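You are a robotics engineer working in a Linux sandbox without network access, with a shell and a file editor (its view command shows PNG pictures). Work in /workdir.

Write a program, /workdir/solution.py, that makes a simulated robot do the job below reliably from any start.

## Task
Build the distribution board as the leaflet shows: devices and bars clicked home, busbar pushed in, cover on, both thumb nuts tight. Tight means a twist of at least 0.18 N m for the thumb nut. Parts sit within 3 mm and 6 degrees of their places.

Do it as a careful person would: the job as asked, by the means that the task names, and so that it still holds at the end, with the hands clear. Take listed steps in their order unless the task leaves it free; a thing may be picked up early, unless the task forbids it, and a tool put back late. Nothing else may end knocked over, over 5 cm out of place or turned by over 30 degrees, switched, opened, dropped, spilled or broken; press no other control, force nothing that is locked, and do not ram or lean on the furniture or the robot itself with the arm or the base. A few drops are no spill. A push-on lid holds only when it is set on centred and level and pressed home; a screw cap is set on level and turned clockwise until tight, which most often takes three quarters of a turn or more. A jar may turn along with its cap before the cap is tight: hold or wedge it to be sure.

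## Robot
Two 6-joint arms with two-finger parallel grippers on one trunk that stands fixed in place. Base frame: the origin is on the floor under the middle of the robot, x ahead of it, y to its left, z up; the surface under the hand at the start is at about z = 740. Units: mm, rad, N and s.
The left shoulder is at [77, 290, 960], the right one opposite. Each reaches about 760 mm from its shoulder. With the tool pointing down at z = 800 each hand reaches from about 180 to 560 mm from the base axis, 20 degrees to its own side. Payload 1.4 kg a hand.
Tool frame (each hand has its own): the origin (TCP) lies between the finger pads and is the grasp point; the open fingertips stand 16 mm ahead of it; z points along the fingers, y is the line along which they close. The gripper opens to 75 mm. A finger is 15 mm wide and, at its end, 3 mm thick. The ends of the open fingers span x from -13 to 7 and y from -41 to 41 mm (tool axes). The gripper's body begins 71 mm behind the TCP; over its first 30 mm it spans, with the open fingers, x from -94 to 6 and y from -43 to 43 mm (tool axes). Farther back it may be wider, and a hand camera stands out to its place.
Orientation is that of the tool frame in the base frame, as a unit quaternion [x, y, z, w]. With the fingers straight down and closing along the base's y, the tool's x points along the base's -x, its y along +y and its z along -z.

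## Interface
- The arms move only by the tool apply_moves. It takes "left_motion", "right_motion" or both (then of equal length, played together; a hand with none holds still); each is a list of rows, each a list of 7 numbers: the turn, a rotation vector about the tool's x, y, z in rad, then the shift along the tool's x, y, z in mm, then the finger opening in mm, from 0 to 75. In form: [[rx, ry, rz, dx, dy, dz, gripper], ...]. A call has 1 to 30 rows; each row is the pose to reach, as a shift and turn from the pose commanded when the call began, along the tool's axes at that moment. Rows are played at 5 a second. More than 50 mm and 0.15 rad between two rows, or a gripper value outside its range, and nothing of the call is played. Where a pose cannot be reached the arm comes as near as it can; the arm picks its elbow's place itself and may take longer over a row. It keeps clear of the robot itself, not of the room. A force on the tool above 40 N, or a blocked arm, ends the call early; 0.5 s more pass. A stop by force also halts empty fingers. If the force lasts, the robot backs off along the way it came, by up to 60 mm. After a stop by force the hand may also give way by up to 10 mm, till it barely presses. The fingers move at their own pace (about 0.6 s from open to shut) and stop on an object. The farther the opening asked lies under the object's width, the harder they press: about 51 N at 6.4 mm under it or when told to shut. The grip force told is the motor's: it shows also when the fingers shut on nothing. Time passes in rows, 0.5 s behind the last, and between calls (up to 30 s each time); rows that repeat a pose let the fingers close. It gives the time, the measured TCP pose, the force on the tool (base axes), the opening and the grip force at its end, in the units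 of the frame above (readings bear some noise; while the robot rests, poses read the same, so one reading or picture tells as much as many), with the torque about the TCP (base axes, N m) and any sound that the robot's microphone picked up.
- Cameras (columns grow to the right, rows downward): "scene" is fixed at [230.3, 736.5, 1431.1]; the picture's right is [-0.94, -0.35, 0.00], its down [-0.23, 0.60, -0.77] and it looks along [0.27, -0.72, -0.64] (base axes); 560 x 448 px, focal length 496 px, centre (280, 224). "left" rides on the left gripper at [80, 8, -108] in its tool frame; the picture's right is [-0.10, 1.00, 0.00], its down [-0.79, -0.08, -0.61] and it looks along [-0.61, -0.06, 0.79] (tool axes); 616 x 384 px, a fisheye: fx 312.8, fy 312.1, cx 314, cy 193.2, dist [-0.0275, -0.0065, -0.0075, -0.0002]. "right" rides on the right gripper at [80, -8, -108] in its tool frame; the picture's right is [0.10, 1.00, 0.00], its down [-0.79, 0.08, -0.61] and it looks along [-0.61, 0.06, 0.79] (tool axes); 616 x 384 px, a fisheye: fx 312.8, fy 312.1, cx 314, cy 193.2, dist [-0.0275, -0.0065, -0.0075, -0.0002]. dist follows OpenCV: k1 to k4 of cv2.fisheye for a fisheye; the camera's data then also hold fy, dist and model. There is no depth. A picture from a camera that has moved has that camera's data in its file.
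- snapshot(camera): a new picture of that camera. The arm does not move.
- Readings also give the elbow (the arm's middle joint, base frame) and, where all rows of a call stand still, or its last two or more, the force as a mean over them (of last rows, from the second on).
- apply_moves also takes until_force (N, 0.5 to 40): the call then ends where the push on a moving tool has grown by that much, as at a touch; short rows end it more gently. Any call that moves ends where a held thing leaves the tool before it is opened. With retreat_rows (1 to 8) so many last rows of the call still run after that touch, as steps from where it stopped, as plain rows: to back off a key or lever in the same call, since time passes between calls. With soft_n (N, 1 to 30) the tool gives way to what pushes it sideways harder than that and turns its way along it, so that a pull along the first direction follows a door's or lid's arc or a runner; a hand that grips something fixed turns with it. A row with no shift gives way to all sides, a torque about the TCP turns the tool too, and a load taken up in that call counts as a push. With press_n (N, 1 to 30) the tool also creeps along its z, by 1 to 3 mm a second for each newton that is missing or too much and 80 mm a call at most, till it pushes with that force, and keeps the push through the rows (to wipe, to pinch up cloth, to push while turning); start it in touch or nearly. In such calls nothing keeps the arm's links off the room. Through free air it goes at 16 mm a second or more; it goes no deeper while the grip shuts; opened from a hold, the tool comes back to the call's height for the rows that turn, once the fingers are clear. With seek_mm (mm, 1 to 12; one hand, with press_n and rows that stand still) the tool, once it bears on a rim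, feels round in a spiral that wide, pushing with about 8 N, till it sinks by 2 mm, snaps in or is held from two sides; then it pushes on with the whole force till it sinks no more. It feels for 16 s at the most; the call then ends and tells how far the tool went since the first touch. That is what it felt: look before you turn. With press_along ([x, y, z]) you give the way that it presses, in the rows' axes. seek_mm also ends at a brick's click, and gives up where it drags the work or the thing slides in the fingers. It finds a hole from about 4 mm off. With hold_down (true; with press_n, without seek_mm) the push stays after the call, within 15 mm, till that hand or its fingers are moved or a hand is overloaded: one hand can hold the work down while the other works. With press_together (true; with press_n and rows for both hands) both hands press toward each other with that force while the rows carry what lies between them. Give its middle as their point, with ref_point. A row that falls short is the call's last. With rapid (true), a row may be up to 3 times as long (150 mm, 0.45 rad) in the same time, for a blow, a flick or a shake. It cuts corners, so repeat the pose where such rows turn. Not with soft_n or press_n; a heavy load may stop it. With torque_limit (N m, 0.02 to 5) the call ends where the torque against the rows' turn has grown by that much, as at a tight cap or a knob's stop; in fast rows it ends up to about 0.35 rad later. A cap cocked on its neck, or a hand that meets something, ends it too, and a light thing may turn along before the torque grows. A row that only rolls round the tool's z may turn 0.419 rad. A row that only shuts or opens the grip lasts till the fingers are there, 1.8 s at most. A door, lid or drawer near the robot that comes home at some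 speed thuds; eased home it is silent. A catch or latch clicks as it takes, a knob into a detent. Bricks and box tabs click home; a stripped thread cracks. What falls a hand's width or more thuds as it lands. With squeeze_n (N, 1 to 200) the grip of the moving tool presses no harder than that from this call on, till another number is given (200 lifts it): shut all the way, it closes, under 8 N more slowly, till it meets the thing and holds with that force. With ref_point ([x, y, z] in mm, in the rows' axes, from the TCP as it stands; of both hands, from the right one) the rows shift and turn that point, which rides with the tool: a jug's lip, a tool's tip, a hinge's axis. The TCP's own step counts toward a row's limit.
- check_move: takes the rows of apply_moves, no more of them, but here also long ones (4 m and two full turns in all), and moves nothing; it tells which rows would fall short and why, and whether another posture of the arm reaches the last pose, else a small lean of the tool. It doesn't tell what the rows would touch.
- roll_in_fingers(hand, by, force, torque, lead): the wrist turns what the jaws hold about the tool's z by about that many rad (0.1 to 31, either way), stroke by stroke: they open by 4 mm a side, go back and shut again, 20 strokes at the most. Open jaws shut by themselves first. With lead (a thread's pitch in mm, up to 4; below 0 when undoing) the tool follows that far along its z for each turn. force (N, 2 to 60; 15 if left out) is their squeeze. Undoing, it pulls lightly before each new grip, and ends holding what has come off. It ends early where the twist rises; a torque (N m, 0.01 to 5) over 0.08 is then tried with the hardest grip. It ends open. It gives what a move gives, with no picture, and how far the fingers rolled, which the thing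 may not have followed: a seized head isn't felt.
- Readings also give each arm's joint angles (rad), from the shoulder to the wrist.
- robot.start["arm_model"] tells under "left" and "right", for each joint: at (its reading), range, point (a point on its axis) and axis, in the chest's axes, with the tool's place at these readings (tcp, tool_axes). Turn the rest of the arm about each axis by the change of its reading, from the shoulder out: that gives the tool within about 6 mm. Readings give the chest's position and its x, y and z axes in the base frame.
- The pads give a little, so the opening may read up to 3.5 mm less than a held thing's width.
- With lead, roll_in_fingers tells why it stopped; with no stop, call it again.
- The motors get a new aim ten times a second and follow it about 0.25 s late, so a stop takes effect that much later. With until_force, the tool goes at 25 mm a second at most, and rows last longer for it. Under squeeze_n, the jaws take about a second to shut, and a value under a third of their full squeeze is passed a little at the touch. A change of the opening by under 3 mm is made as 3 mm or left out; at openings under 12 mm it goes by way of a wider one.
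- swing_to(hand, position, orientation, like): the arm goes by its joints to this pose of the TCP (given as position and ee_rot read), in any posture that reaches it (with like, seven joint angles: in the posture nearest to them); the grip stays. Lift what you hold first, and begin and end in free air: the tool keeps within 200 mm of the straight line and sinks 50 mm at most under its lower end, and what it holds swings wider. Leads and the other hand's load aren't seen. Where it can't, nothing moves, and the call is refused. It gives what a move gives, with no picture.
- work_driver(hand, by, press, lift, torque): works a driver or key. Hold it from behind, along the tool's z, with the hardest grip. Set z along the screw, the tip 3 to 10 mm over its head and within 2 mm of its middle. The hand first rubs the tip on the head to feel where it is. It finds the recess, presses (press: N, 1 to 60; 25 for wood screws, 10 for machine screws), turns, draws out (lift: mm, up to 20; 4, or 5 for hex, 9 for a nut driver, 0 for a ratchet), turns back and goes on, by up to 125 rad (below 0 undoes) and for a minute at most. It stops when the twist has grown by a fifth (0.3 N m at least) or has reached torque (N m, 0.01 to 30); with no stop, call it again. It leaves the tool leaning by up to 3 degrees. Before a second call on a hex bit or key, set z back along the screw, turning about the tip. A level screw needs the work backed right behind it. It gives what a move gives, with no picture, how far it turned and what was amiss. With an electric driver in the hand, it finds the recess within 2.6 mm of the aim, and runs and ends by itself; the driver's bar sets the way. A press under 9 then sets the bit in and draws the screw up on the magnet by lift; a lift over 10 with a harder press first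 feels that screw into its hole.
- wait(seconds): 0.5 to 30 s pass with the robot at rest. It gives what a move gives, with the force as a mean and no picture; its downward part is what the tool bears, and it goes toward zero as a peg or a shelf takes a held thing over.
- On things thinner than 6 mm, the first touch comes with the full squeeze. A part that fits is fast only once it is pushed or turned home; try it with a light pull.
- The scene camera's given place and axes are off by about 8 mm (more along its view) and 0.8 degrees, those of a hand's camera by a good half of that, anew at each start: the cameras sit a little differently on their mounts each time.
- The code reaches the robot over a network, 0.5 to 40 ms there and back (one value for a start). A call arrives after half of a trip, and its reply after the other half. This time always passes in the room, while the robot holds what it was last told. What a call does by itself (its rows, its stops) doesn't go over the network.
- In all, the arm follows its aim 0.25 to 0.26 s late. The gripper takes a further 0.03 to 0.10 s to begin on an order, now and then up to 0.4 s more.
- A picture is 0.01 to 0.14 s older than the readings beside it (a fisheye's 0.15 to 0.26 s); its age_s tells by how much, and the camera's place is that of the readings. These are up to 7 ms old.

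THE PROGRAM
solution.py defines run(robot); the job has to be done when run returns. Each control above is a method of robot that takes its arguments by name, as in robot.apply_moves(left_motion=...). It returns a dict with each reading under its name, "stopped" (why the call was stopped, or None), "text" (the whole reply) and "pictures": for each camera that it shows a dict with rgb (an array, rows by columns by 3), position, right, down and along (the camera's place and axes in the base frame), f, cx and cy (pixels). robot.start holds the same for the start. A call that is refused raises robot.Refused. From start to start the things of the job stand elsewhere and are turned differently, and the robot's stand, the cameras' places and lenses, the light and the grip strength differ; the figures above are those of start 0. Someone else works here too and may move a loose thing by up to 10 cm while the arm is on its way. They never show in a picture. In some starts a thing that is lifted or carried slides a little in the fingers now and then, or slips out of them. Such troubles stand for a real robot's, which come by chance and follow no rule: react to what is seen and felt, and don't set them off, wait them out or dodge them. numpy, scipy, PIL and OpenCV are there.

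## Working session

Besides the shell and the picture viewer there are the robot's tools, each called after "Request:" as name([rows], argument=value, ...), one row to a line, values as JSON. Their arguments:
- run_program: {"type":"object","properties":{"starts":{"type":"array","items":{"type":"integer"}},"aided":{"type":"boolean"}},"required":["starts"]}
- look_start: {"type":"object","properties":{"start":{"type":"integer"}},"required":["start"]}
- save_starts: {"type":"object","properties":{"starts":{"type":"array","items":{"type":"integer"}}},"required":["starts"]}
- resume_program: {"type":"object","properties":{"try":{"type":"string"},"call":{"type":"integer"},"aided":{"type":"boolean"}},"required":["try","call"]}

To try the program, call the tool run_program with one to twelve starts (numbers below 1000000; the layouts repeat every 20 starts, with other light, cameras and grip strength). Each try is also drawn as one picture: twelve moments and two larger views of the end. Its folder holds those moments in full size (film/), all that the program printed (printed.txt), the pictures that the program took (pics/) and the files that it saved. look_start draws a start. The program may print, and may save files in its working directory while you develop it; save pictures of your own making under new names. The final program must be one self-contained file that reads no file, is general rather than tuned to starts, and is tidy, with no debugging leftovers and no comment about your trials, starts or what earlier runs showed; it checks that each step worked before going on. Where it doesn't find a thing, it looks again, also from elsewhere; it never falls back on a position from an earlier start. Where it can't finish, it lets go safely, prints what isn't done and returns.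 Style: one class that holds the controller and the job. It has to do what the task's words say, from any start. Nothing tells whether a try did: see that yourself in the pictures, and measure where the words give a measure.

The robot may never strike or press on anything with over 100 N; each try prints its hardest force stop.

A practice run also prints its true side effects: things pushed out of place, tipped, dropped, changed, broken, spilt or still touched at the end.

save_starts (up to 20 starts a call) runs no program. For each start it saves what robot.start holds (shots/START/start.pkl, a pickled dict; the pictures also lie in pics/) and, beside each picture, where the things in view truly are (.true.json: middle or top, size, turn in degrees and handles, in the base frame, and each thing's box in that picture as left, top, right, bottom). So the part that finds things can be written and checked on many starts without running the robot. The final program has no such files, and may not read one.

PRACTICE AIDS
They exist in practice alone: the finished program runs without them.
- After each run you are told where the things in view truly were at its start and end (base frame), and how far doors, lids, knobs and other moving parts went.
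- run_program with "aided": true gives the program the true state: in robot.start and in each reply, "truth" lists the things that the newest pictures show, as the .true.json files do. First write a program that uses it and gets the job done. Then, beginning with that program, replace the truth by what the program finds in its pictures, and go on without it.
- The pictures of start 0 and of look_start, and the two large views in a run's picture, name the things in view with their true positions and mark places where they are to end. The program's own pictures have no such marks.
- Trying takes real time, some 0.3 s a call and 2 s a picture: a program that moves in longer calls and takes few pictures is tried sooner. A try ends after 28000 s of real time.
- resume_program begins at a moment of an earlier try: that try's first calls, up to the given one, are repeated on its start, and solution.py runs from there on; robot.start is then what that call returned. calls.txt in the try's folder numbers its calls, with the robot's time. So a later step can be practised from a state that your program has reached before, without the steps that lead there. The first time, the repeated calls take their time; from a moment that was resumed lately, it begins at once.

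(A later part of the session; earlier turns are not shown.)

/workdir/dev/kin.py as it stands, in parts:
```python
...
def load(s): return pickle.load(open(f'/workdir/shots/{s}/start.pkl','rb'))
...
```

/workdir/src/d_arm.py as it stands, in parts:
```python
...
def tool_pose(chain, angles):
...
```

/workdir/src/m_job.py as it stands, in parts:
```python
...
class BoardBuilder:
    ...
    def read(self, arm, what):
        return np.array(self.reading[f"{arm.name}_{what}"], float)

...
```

```bash
cd /workdir && cat > tmp/k.py <<'EOF'
exec(open('dev/lib.py').read())
D=pickle.load(open('runs/010_start2/D.pkl','rb'))
for d in D:
    if d['tag'] in ('A','B'):
        ch=d['chain']; q=d['ang']; T=tool_pose(ch,q); N=tool_pose(ch,q+1e-5*np.eye(6))
        J=np.c_[(N[:,:3,3]-T[:3,3])/1e-5/1000, Rotation.from_matrix(N[:,:3,:3]@T[:3,:3].T).as_rotvec()/1e-5]
        tau=J@np.r_[d['F'],d['M']]
        print(d['tag'],((q-d['aim'])*1000).round(0),tau, np.array(d['q'])[[0,1,3,4,5,6]], )
EOF
python tmp/k.py
```

```text
A [  5.   0. -10.  11.   2.   8.] [-0.02  0.04  0.21  0.15  0.01  0.  ] [ 0.44  0.44  2.19  0.51  1.57 -1.13]
A [ 4. -2. -9.  9.  3.  7.] [-0.11 -0.06  0.04  0.06 -0.04  0.04] [ 0.44  0.45  2.19  0.5   1.57 -1.13]
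A [  6.  -2. -10.  12.   2.   6.] [0.15 0.08 0.18 0.1  0.1  0.02] [ 0.44  0.46  2.19  0.49  1.57 -1.13]
A [ 5. -2. -6.  8.  3.  4.] [ 0.04 -0.15 -0.18 -0.08  0.02 -0.01] [ 0.44  0.47  2.2   0.47  1.57 -1.13]
A [ 4. -1. -6.  9.  2.  2.] [-0.08 -0.   -0.2  -0.17 -0.01 -0.04] [ 0.44  0.48  2.2   0.46  1.57 -1.13]
A [ 2. -2. -9. 12.  2.  1.] [-0.03 -0.1   0.02  0.08 -0.01 -0.02] [ 0.44  0.49  2.2   0.45  1.57 -1.13]
A [ 1. -4. -9. 12.  3. -0.] [ 0.19 -0.47 -0.08  0.15  0.06  0.03] [ 0.44  0.5   2.2   0.44  1.57 -1.13]
A [  1. -13. -11.  23.   3.  -0.] [ 0.18 -0.59 -0.2   0.11  0.08  0.01] [ 0.44  0.5   2.2   0.44  1.57 -1.13]
A [  2. -22. -12.  33.   3.   0.] [ 0.2  -1.39 -0.11  0.59 -0.07  0.07] [ 0.44  0.5   2.2   0.44  1.57 -1.13]
A [  1. -30. -14.  42.   3.  -0.] [ 0.26 -2.31 -0.66  0.58 -0.09  0.06] [ 0.44  0.5   2.2   0.44  1.57 -1.13]
A [  5. -38. -15.  52.  -4.   5.] [ 0.51 -2.85 -1.11  0.51 -0.05  0.09] [ 0.45  0.5   2.2   0.44  1.58 -1.13]
A [  5. -46. -18.  65.  -4.   5.] [ 0.43 -3.35 -1.06  0.76 -0.15  0.12] [ 0.45  0.5   2.2   0.44  1.58 -1.13]
A [  5. -57. -19.  76.  -4.   5.] [ 0.36 -3.96 -1.15  0.97 -0.23  0.15] [ 0.45  0.5   2.2   0.44  1.58 -1.13]
A [  6. -66. -18.  84.  -6.   6.] [ 0.9  -4.53 -1.47  0.97 -0.04  0.14] [ 0.45  0.5   2.2   0.44  1.58 -1.13]
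A [  8. -76. -18.  93.  -8.   8.] [ 0.72 -5.44 -1.78  1.18 -0.27  0.16] [ 0.45  0.51  2.2   0.44  1.58 -1.12]
A [  8. -84. -19. 104.  -9.   8.] [ 1.16 -5.93 -1.88  1.34 -0.08  0.18] [ 0.45  0.51  2.2   0.44  1.58 -1.12]
A [ 10. -94. -18. 112. -11.  10.] [ 1.31 -6.74 -2.21  1.45 -0.07  0.21] [ 0.45  0.51  2.2   0.44  1.58 -1.12]
A [  11. -101.  -21.  126.  -14.   11.] [ 1.27 -7.29 -2.64  1.41 -0.18  0.2 ] [ 0.45  0.51  2.2   0.44  1.58 -1.12]
A [  14. -101.  -31.  147.  -18.   14.] [ 1.53 -7.7  -2.67  1.59 -0.1   0.23] [ 0.45  0.52  2.19  0.45  1.59 -1.12]
A [  15. -107.  -29.  155.  -19.   15.] [ 1.68 -8.12 -2.64  1.79 -0.16  0.21] [ 0.45  0.53  2.19  0.45  1.59 -1.11]
A [  17. -113.  -34.  171.  -23.   18.] [ 1.75 -8.68 -2.66  2.04 -0.15  0.31] [ 0.46  0.53  2.19  0.45  1.59 -1.11]
A [0. 0. 0. 0. 0. 0.] [-0.09 -0.03 -0.05  0.02 -0.07 -0.01] [ 0.46  0.52  2.18  0.49  1.61 -1.1 ]
B [ 0. -0. -0. -2. -1. -2.] [ 0.6  -0.33 -0.44 -0.21  0.34  0.12] [ 0.38  0.2   2.69 -0.33  1.78  0.31]
B [ 4.  1. -2. -1. -5.  2.] [-0.17  0.05  0.19  0.1  -0.13 -0.08] [ 0.38  0.22  2.69 -0.35  1.78  0.31]
B [ 1.  1.  2. -6. -1. -0.] [ 0.34 -0.11 -0.29 -0.11  0.19  0.03] [ 0.38  0.24  2.7  -0.37  1.78  0.31]
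B [ 3. -4.  0.  1. -3.  2.] [-0.13 -0.22 -0.28 -0.15 -0.09 -0.01] [ 0.38  0.25  2.7  -0.39  1.78  0.31]
B [ 1. -3. -0.  0. -1. -0.] [-0.14 -0.01 -0.11 -0.03 -0.08 -0.02] [ 0.38  0.27  2.7  -0.4   1.78  0.31]
B [  4. -10.  -1.  10.  -5.   2.] [-0.07 -1.53 -0.07 -0.   -0.2  -0.09] [ 0.38  0.28  2.7  -0.41  1.78  0.31]
B [  2. -25.   2.  17.  -3.   1.] [ 0.08 -1.91  0.25  0.12 -0.13 -0.03] [ 0.38  0.28  2.7  -0.42  1.78  0.31]
B [  2. -40.   5.  24.  -4.  -3.] [ 0.49 -3.15  0.43  0.22 -0.06 -0.06] [ 0.38  0.28  2.71 -0.43  1.79  0.31]
B [  9. -54.   7.  36. -14.   1.] [ 0.55 -4.25  0.72  0.34 -0.13 -0.07] [ 0.38  0.28  2.71 -0.44  1.8   0.31]
B [ 12. -69.   7.  50. -20.   2.] [ 0.56 -5.49  0.33  0.11 -0.26 -0.11] [ 0.39  0.28  2.71 -0.45  1.8   0.31]
B [0. 0. 0. 0. 0. 0.] [ 0.25 -0.7  -0.42 -0.19  0.06  0.03] [ 0.39  0.28  2.71 -0.44  1.8   0.31]
```

```bash
cd /workdir && cat dev/parts0.py dev/parts1.py; ls shots/0 shots/0/pics; python -c "
import json
d=json.load(open('shots/0/pics/000_scene.true.json')); print(str(d)[:600])"
```

```text
from lib import *
def body(w,paint='white',L=37.5,h=46,n=18,d=6): return box(paint,w,L,(d,h))+box(paint,w,(-L,-n),(0,d))+box(paint,w,(n,L),(0,d))
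def device(w,nose,lever,lw):
    return body(w)+box(nose,w-.3,22.5,(46,68))+box('black',lw+.5,(-15,3),(67.9,68.1))+box(lever,lw,(-15,-7),(68,75))+box('yellow',4,(-38.2,-37.5),(0.5,4))+box('white',w-2,(12,21),(67.9,68.1))
M={'main switch':device(17.8,'red','red',13),
 'earth leakage breaker':device(17.8,'white','blue',13)+box('orange',(2,11),(5,10),(68,70)),
 'circuit breaker':device(8.8,'blue','black',4.5),
 'arrester socket':body(8.8)+box('grey',8.8,(-21,-17.5),(46,62))+box('grey',8.8,(17.5,21),(46,62))+box('grey',(7,8.8),17.5,(46,54))+box('grey',(-8.8,-7),17.5,(46,54))+box('yellow',4,(-38.2,-37.5),(0.5,4)),
 'end stop':body(5,'brown',26,34),
 'arrester cartridge':box('orange',6.5,17,(0,32))+box('green',3.5,7,(31.9,32.1)),
 'neutral bar':box('blue',28,7,(0,14))+box('brass',25,3.5,(14,21)),
 'comb busbar':box('grey',63,4.5,(0,14))+box('grey',8,(-22.5,-4.5),(0,14))+[p for k in range(-3,4) for p in box('copper',(18*k-3,18*k+3),(4.5,17.5),(6,8))],
 'board cover':box('white',147,(-58,-24),(0,3))+box('white',147,(24,58),(0,3))+box('white',(-147,-107),24,(0,3))+box('white',(107,147),24,(0,3))+box('slate',22,(-52,-42),(3,23))+box('slate',22,(42,52),(3,23))+box('yellow',(-143,-28),(-55,-45),(2.9,3.1))+box('yellow',(28,143),(-55,-45),(2.9,3.1)),
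 'thumb nut':prism('black',12,13,(0,13)),
}
def planar_fit(v,F,W,reaches=(16,12,8,5,3,2,2),others=()):
    Ci=inverse(v.pose)
    for r in reaches:
        P=Ci@W; e=visible_edges(v,F,P,others); J,o,w=edge_terms(v,F,P,e,r)
        if len(o)<8: return W,0
        c=carry(W,(F.low+F.high)/2); A=adjoint(inverse(W)@shift(*c)); J=J@A; x=np.zeros(6)
        for k in range(5):
            Wt=w*robust(J@x-o,max(r/2,0.8)*(1.5 if k<2 else 1)); x=np.linalg.solve((J.T*Wt)@J+np.diag([1e-2,1e-2,1e4 if r>3 else 3,1e7,1e7,50]),(J.T*Wt)@o)
        W=W@twist(A@x)
    return W,Wt.sum()/e.trust.sum()
def recolour(pieces,a,b): return [(b if p[0]==a else p[0],p[1],p[2]) for p in pieces]
if __name__=='__main__':
  O={}
  for run in ('008_start0','008_start1','008_start2','008_start7'):
    for nm,n in partviews(run):
        v=loadv(run,n); ts=[t for t in v.truth if t['name']==nm]; ax=v.pose[:3,:3]@[0,-0.33,0.94]
        t=min(ts,key=lambda t:np.linalg.norm(np.cross(ax,np.array(t['centre'])-v.pose[:3,3])))
        key='neutral bar' if nm=='earth bar' else nm
        best=(0,)
        for col in (['green'] if nm=='earth bar' else ['blue','green','black','yellow'] if nm=='circuit breaker' else ['blue']):
          F=shape(recolour(M[key],'blue',col) if nm!='earth leakage breaker' else M[key]); mid=(F.low+F.high)/2
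          for off in (0,90,180,270):
            if not t['tilt'] and off: continue
            R=turn(Z,t['yaw']+off)@(np.eye(4) if not t['tilt'] else turn(X,90) if 'bar' in nm else turn(Y,-90))
            for d in ((0,0),(8,8),(-8,8),(8,-8),(-8,-8)):
                W=shift(*t['centre'])@R@shift(*-mid); W[2,3]+=740-carry(W,F.corners)[...,2].min(); W[:2,3]+=d
                W,s=planar_fit(v,F,W)
                if s>best[0]: best=(s,W,off,col)
                if s>0.6: break
        if best[0]==0: continue
        print(run[9:],n,nm,'%.2f'%best[0],best[2:],carry(best[1],mid)-t['centre'],flush=True)
        O.setdefault(key,[]).append((run,n,*best))
  pickle.dump(O,open('../tmp/partobs.pkl','wb'))
from parts0 import *
O=pickle.load(open('../tmp/partobs.pkl','rb'))
def refine2(pieces,obs,iters=5):
    pieces=[[p[0],p[1].copy(),p[2].copy()] for p in pieces]; nb=len(pieces)*6; n=nb+6*len(obs)
    for it in range(iters):
        Js=[];os_=[];ws=[]; pr=np.zeros((n,n)); b=np.zeros(n); pr[:nb,:nb]=np.eye(nb)*.5; Fs={}
        for k,(v,W,col) in enumerate(obs):
            if col not in Fs: Fs[col]=shape(recolour(pieces,'blue',col))
            F=Fs[col]; P=inverse(v.pose)@W
            e=visible_edges(v,F,P); J,o,w=edge_terms(v,F,P,e,4 if it<2 else 2)
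            Ad=adjoint(inverse(W)@shift(*carry(W,(F.low+F.high)/2))); sl=slice(nb+6*k,nb+6*k+6)
            pr[sl,sl]=np.diag([1e-2,1e-2,2,1e5,1e5,50]); b[nb+6*k+2]=-2*(carry(W,F.corners)[...,2].min()-740); obs[k][0].Ad=Ad
            if not len(o): continue
            A=np.zeros((len(o),n)); A[:,sl]=J@Ad; s=F.source[e.index]
            for c in (1,2):
                ax=F.axes[s[:,0],:,s[:,c]//2]; A[np.arange(len(o)),s[:,0]*6+s[:,c]]=(J[:,:3]*ax).sum(1)
            Js.append(A);os_.append(o);ws.append(w)
        A=np.vstack(Js);o=np.concatenate(os_);w=np.concatenate(ws); x=np.zeros(n)
        for k in range(6):
            Wt=w*robust(A@x-o,2.0 if k<3 else 1.0); H=(A.T*Wt)@A; x=np.linalg.solve(H+pr,(A.T*Wt)@o+b)
        for k in range(len(obs)): obs[k][1]=obs[k][1]@twist(obs[k][0].Ad@x[nb+6*k:nb+6*k+6])
        for i,p in enumerate(pieces):
            d=x[i*6:i*6+6].reshape(3,2); p[1]=p[1]@shift(*d.mean(1)); p[2]=np.maximum(p[2]+(d[:,1]-d[:,0])/2,0.05)
    print('rms',np.sqrt((Wt*(A@x-o)**2).sum()/Wt.sum()),'inl',Wt.sum()/len(Wt),len(obs),'dz',np.mean([carry(W,F.corners)[...,2].min()-740 for v,W,c in obs]))
    info=np.diag(H)[:nb].reshape(-1,6)
    for i,p in enumerate(pieces):
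        c=p[1][:3,:3].T@p[1][:3,3]; r=np.c_[c-p[2],c+p[2]].ravel()
        if info[i].max()>8: print('  ',p[0],' '.join(f"{a:6.1f}" if i>8 else '     ?' for a,i in zip(r,info[i])))
    return pieces
ims=[]
for key in M:
    obs=[[loadv(r,n),W,col] for r,n,s,W,off,col in O[key] if s>0.38]
    print(key); p=refine2(M[key],obs)
    for v,W,col in obs[:2]:
        F=shape(p); ims.append(crop(v,carry(W,(F.low+F.high)/2),np.linalg.norm(F.high-F.low)/2,340,items=[(F,inverse(v.pose)@W)]))
grid(ims,5)
shots/0:
pics
start.pkl

shots/0/pics:
000_left.json
000_left.png
000_left.true.json
000_right.json
000_right.png
000_right.true.json
000_scene.json
000_scene.png
000_scene.true.json
{'time_s': 0.0, 'things': [{'name': 'comb busbar', 'centre': [634.0, -9.0, 747.0], 'size': [126.0, 40.0, 14.0], 'yaw': -99.0, 'tilt': 0, 'foot_top_z': [740.0, 754.0], 'box': [207, 212, 245, 249]}, {'name': 'board cover', 'centre': [593.0, -426.0, 751.0], 'size': [294.0, 116.0, 23.0], 'yaw': 4.0, 'tilt': 0, 'foot_top_z': [740.0, 763.0], 'box': [254, 129, 320, 159]}, {'name': 'main switch', 'centre': [457.0, 382.0, 758.0], 'size': [36.0, 76.0, 75.0], 'yaw': 11.0, 'tilt': 90, 'foot_top_z': [740.0, 775.0], 'box': [196, 376, 255, 440]}, {'name': 'earth leakage breaker', 'centre': [328.0, -39.0, 758
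```

```bash
cd /workdir && python -c "
exec(open('dev/lib.py').read())
O=pickle.load(open('tmp/partobs.pkl','rb'))
for k,v in O.items(): print(k,[(r[9:],round(s,2),off) for r,n,s,W,off,col in v])
for s in range(20):
    T=json.load(open(f'shots/{s}/pics/000_scene.true.json'))['things']; print(s,len(T),[t['name'][:12] for t in T if t['name'] in('thumb nut',)], [(t['name'][:9],t['tilt']) for t in T if t['name'] in('main switch','earth leakage breaker','arrester socket','end stop','arrester cartridge','neutral bar','earth bar') and t['tilt']!=90])
"
```

```text
board cover [('0', np.float64(0.52), 0), ('0', np.float64(0.44), 0), ('0', np.float64(0.6), 0), ('1', np.float64(0.49), 0), ('1', np.float64(0.51), 0), ('1', np.float64(0.54), 0), ('2', np.float64(0.46), 0), ('2', np.float64(0.5), 0), ('2', np.float64(0.56), 0), ('7', np.float64(0.5), 0), ('7', np.float64(0.38), 0), ('7', np.float64(0.61), 0)]
arrester socket [('0', np.float64(0.14), 180), ('0', np.float64(0.62), 0), ('0', np.float64(0.63), 0), ('1', np.float64(0.13), 180), ('1', np.float64(0.35), 0), ('1', np.float64(0.6), 0), ('2', np.float64(0.12), 180), ('2', np.float64(0.27), 0), ('2', np.float64(0.49), 0), ('7', np.float64(0.15), 180), ('7', np.float64(0.14), 0), ('7', np.float64(0.17), 90)]
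neutral bar [('0', np.float64(0.4), 0), ('0', np.float64(0.49), 0), ('0', np.float64(0.49), 0), ('0', np.float64(0.51), 0), ('0', np.float64(0.58), 0), ('0', np.float64(0.55), 0), ('1', np.float64(0.47), 0), ('1', np.float64(0.52), 0), ('1', np.float64(0.46), 0), ('1', np.float64(0.48), 0), ('1', np.float64(0.53), 0), ('1', np.float64(0.41), 0), ('2', np.float64(0.46), 0), ('2', np.float64(0.61), 0), ('2', np.float64(0.61), 180), ('2', np.float64(0.55), 0), ('2', np.float64(0.5), 0), ('2', np.float64(0.6), 0), ('7', np.float64(0.4), 180), ('7', np.float64(0.45), 180), ('7', np.float64(0.55), 0), ('7', np.float64(0.42), 0), ('7', np.float64(0.6), 0), ('7', np.float64(0.4), 0)]
thumb nut [('0', np.float64(0.57), 0), ('0', np.float64(0.59), 0), ('0', np.float64(0.66), 0), ('1', np.float64(0.54), 0), ('1', np.float64(0.51), 0), ('1', np.float64(0.56), 0), ('2', np.float64(0.48), 0), ('2', np.float64(0.58), 0), ('2', np.float64(0.6), 0), ('7', np.float64(0.52), 0), ('7', np.float64(0.5), 0), ('7', np.float64(0.54), 0)]
end stop [('0', np.float64(0.64), 180), ('0', np.float64(0.67), 180), ('0', np.float64(0.55), 180), ('1', np.float64(0.42), 180), ('1', np.float64(0.28), 180), ('1', np.float64(0.4), 180), ('2', np.float64(0.41), 0), ('2', np.float64(0.52), 180), ('2', np.float64(0.4), 0), ('7', np.float64(0.47), 180), ('7', np.float64(0.58), 180), ('7', np.float64(0.5), 180)]
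arrester cartridge [('0', np.float64(0.87), 180), ('0', np.float64(0.87), 0), ('0', np.float64(0.83), 0), ('1', np.float64(0.74), 0), ('1', np.float64(0.77), 0), ('1', np.float64(0.84), 0), ('2', np.float64(0.83), 180), ('2', np.float64(0.68), 0), ('2', np.float64(0.77), 0), ('7', np.float64(0.82), 0), ('7', np.float64(0.83), 180), ('7', np.float64(0.82), 180)]
earth leakage breaker [('0', np.float64(0.52), 180), ('0', np.float64(0.49), 180), ('0', np.float64(0.52), 180), ('2', np.float64(0.53), 180), ('2', np.float64(0.47), 180), ('2', np.float64(0.55), 180), ('7', np.float64(0.53), 180), ('7', np.float64(0.34), 180), ('7', np.float64(0.49), 180)]
comb busbar [('0', np.float64(0.65), 0), ('0', np.float64(0.66), 0), ('0', np.float64(0.48), 0), ('1', np.float64(0.48), 0), ('1', np.float64(0.52), 0), ('1', np.float64(0.52), 0), ('2', np.float64(0.49), 0), ('2', np.float64(0.55), 0), ('2', np.float64(0.55), 0), ('7', np.float64(0.5), 0), ('7', np.float64(0.52), 0), ('7', np.float64(0.44), 0)]
circuit breaker [('0', np.float64(0.51), 0), ('0', np.float64(0.51), 0), ('0', np.float64(0.48), 0), ('0', np.float64(0.45), 0), ('0', np.float64(0.48), 0), ('0', np.float64(0.49), 0), ('1', np.float64(0.5), 0), ('1', np.float64(0.48), 0), ('1', np.float64(0.48), 0), ('2', np.float64(0.48), 0), ('2', np.float64(0.51), 0), ('2', np.float64(0.57), 0), ('2', np.float64(0.43), 0), ('2', np.float64(0.46), 0), ('2', np.float64(0.51), 0), ('7', np.float64(0.45), 0), ('7', np.float64(0.45), 0), ('7', np.float64(0.49), 0), ('7', np.float64(0.44), 0), ('7', np.float64(0.39), 0), ('7', np.float64(0.4), 0)]
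main switch [('0', np.float64(0.58), 180), ('0', np.float64(0.58), 180), ('0', np.float64(0.57), 180), ('1', np.float64(0.6), 180), ('1', np.float64(0.71), 180), ('1', np.float64(0.47), 180), ('2', np.float64(0.66), 180), ('2', np.float64(0.41), 180), ('2', np.float64(0.52), 180), ('7', np.float64(0.56), 180), ('7', np.float64(0.45), 180), ('7', np.float64(0.54), 180)]
0 16 ['thumb nut'] []
1 16 ['thumb nut'] [('earth lea', 0)]
2 16 ['thumb nut'] []
3 16 ['thumb nut'] []
4 16 ['thumb nut'] []
5 16 ['thumb nut'] []
6 16 ['thumb nut'] []
7 16 ['thumb nut'] []
8 16 ['thumb nut'] []
9 16 ['thumb nut'] [('main swit', 0), ('earth lea', 0)]
10 16 ['thumb nut'] [('earth lea', 0)]
11 16 ['thumb nut'] []
12 16 ['thumb nut'] [('earth lea', 0)]
13 16 ['thumb nut'] []
14 16 ['thumb nut'] []
15 16 ['thumb nut'] []
16 16 ['thumb nut'] []
17 16 ['thumb nut'] []
18 16 ['thumb nut'] []
19 16 ['thumb nut'] [('earth lea', 0)]
```

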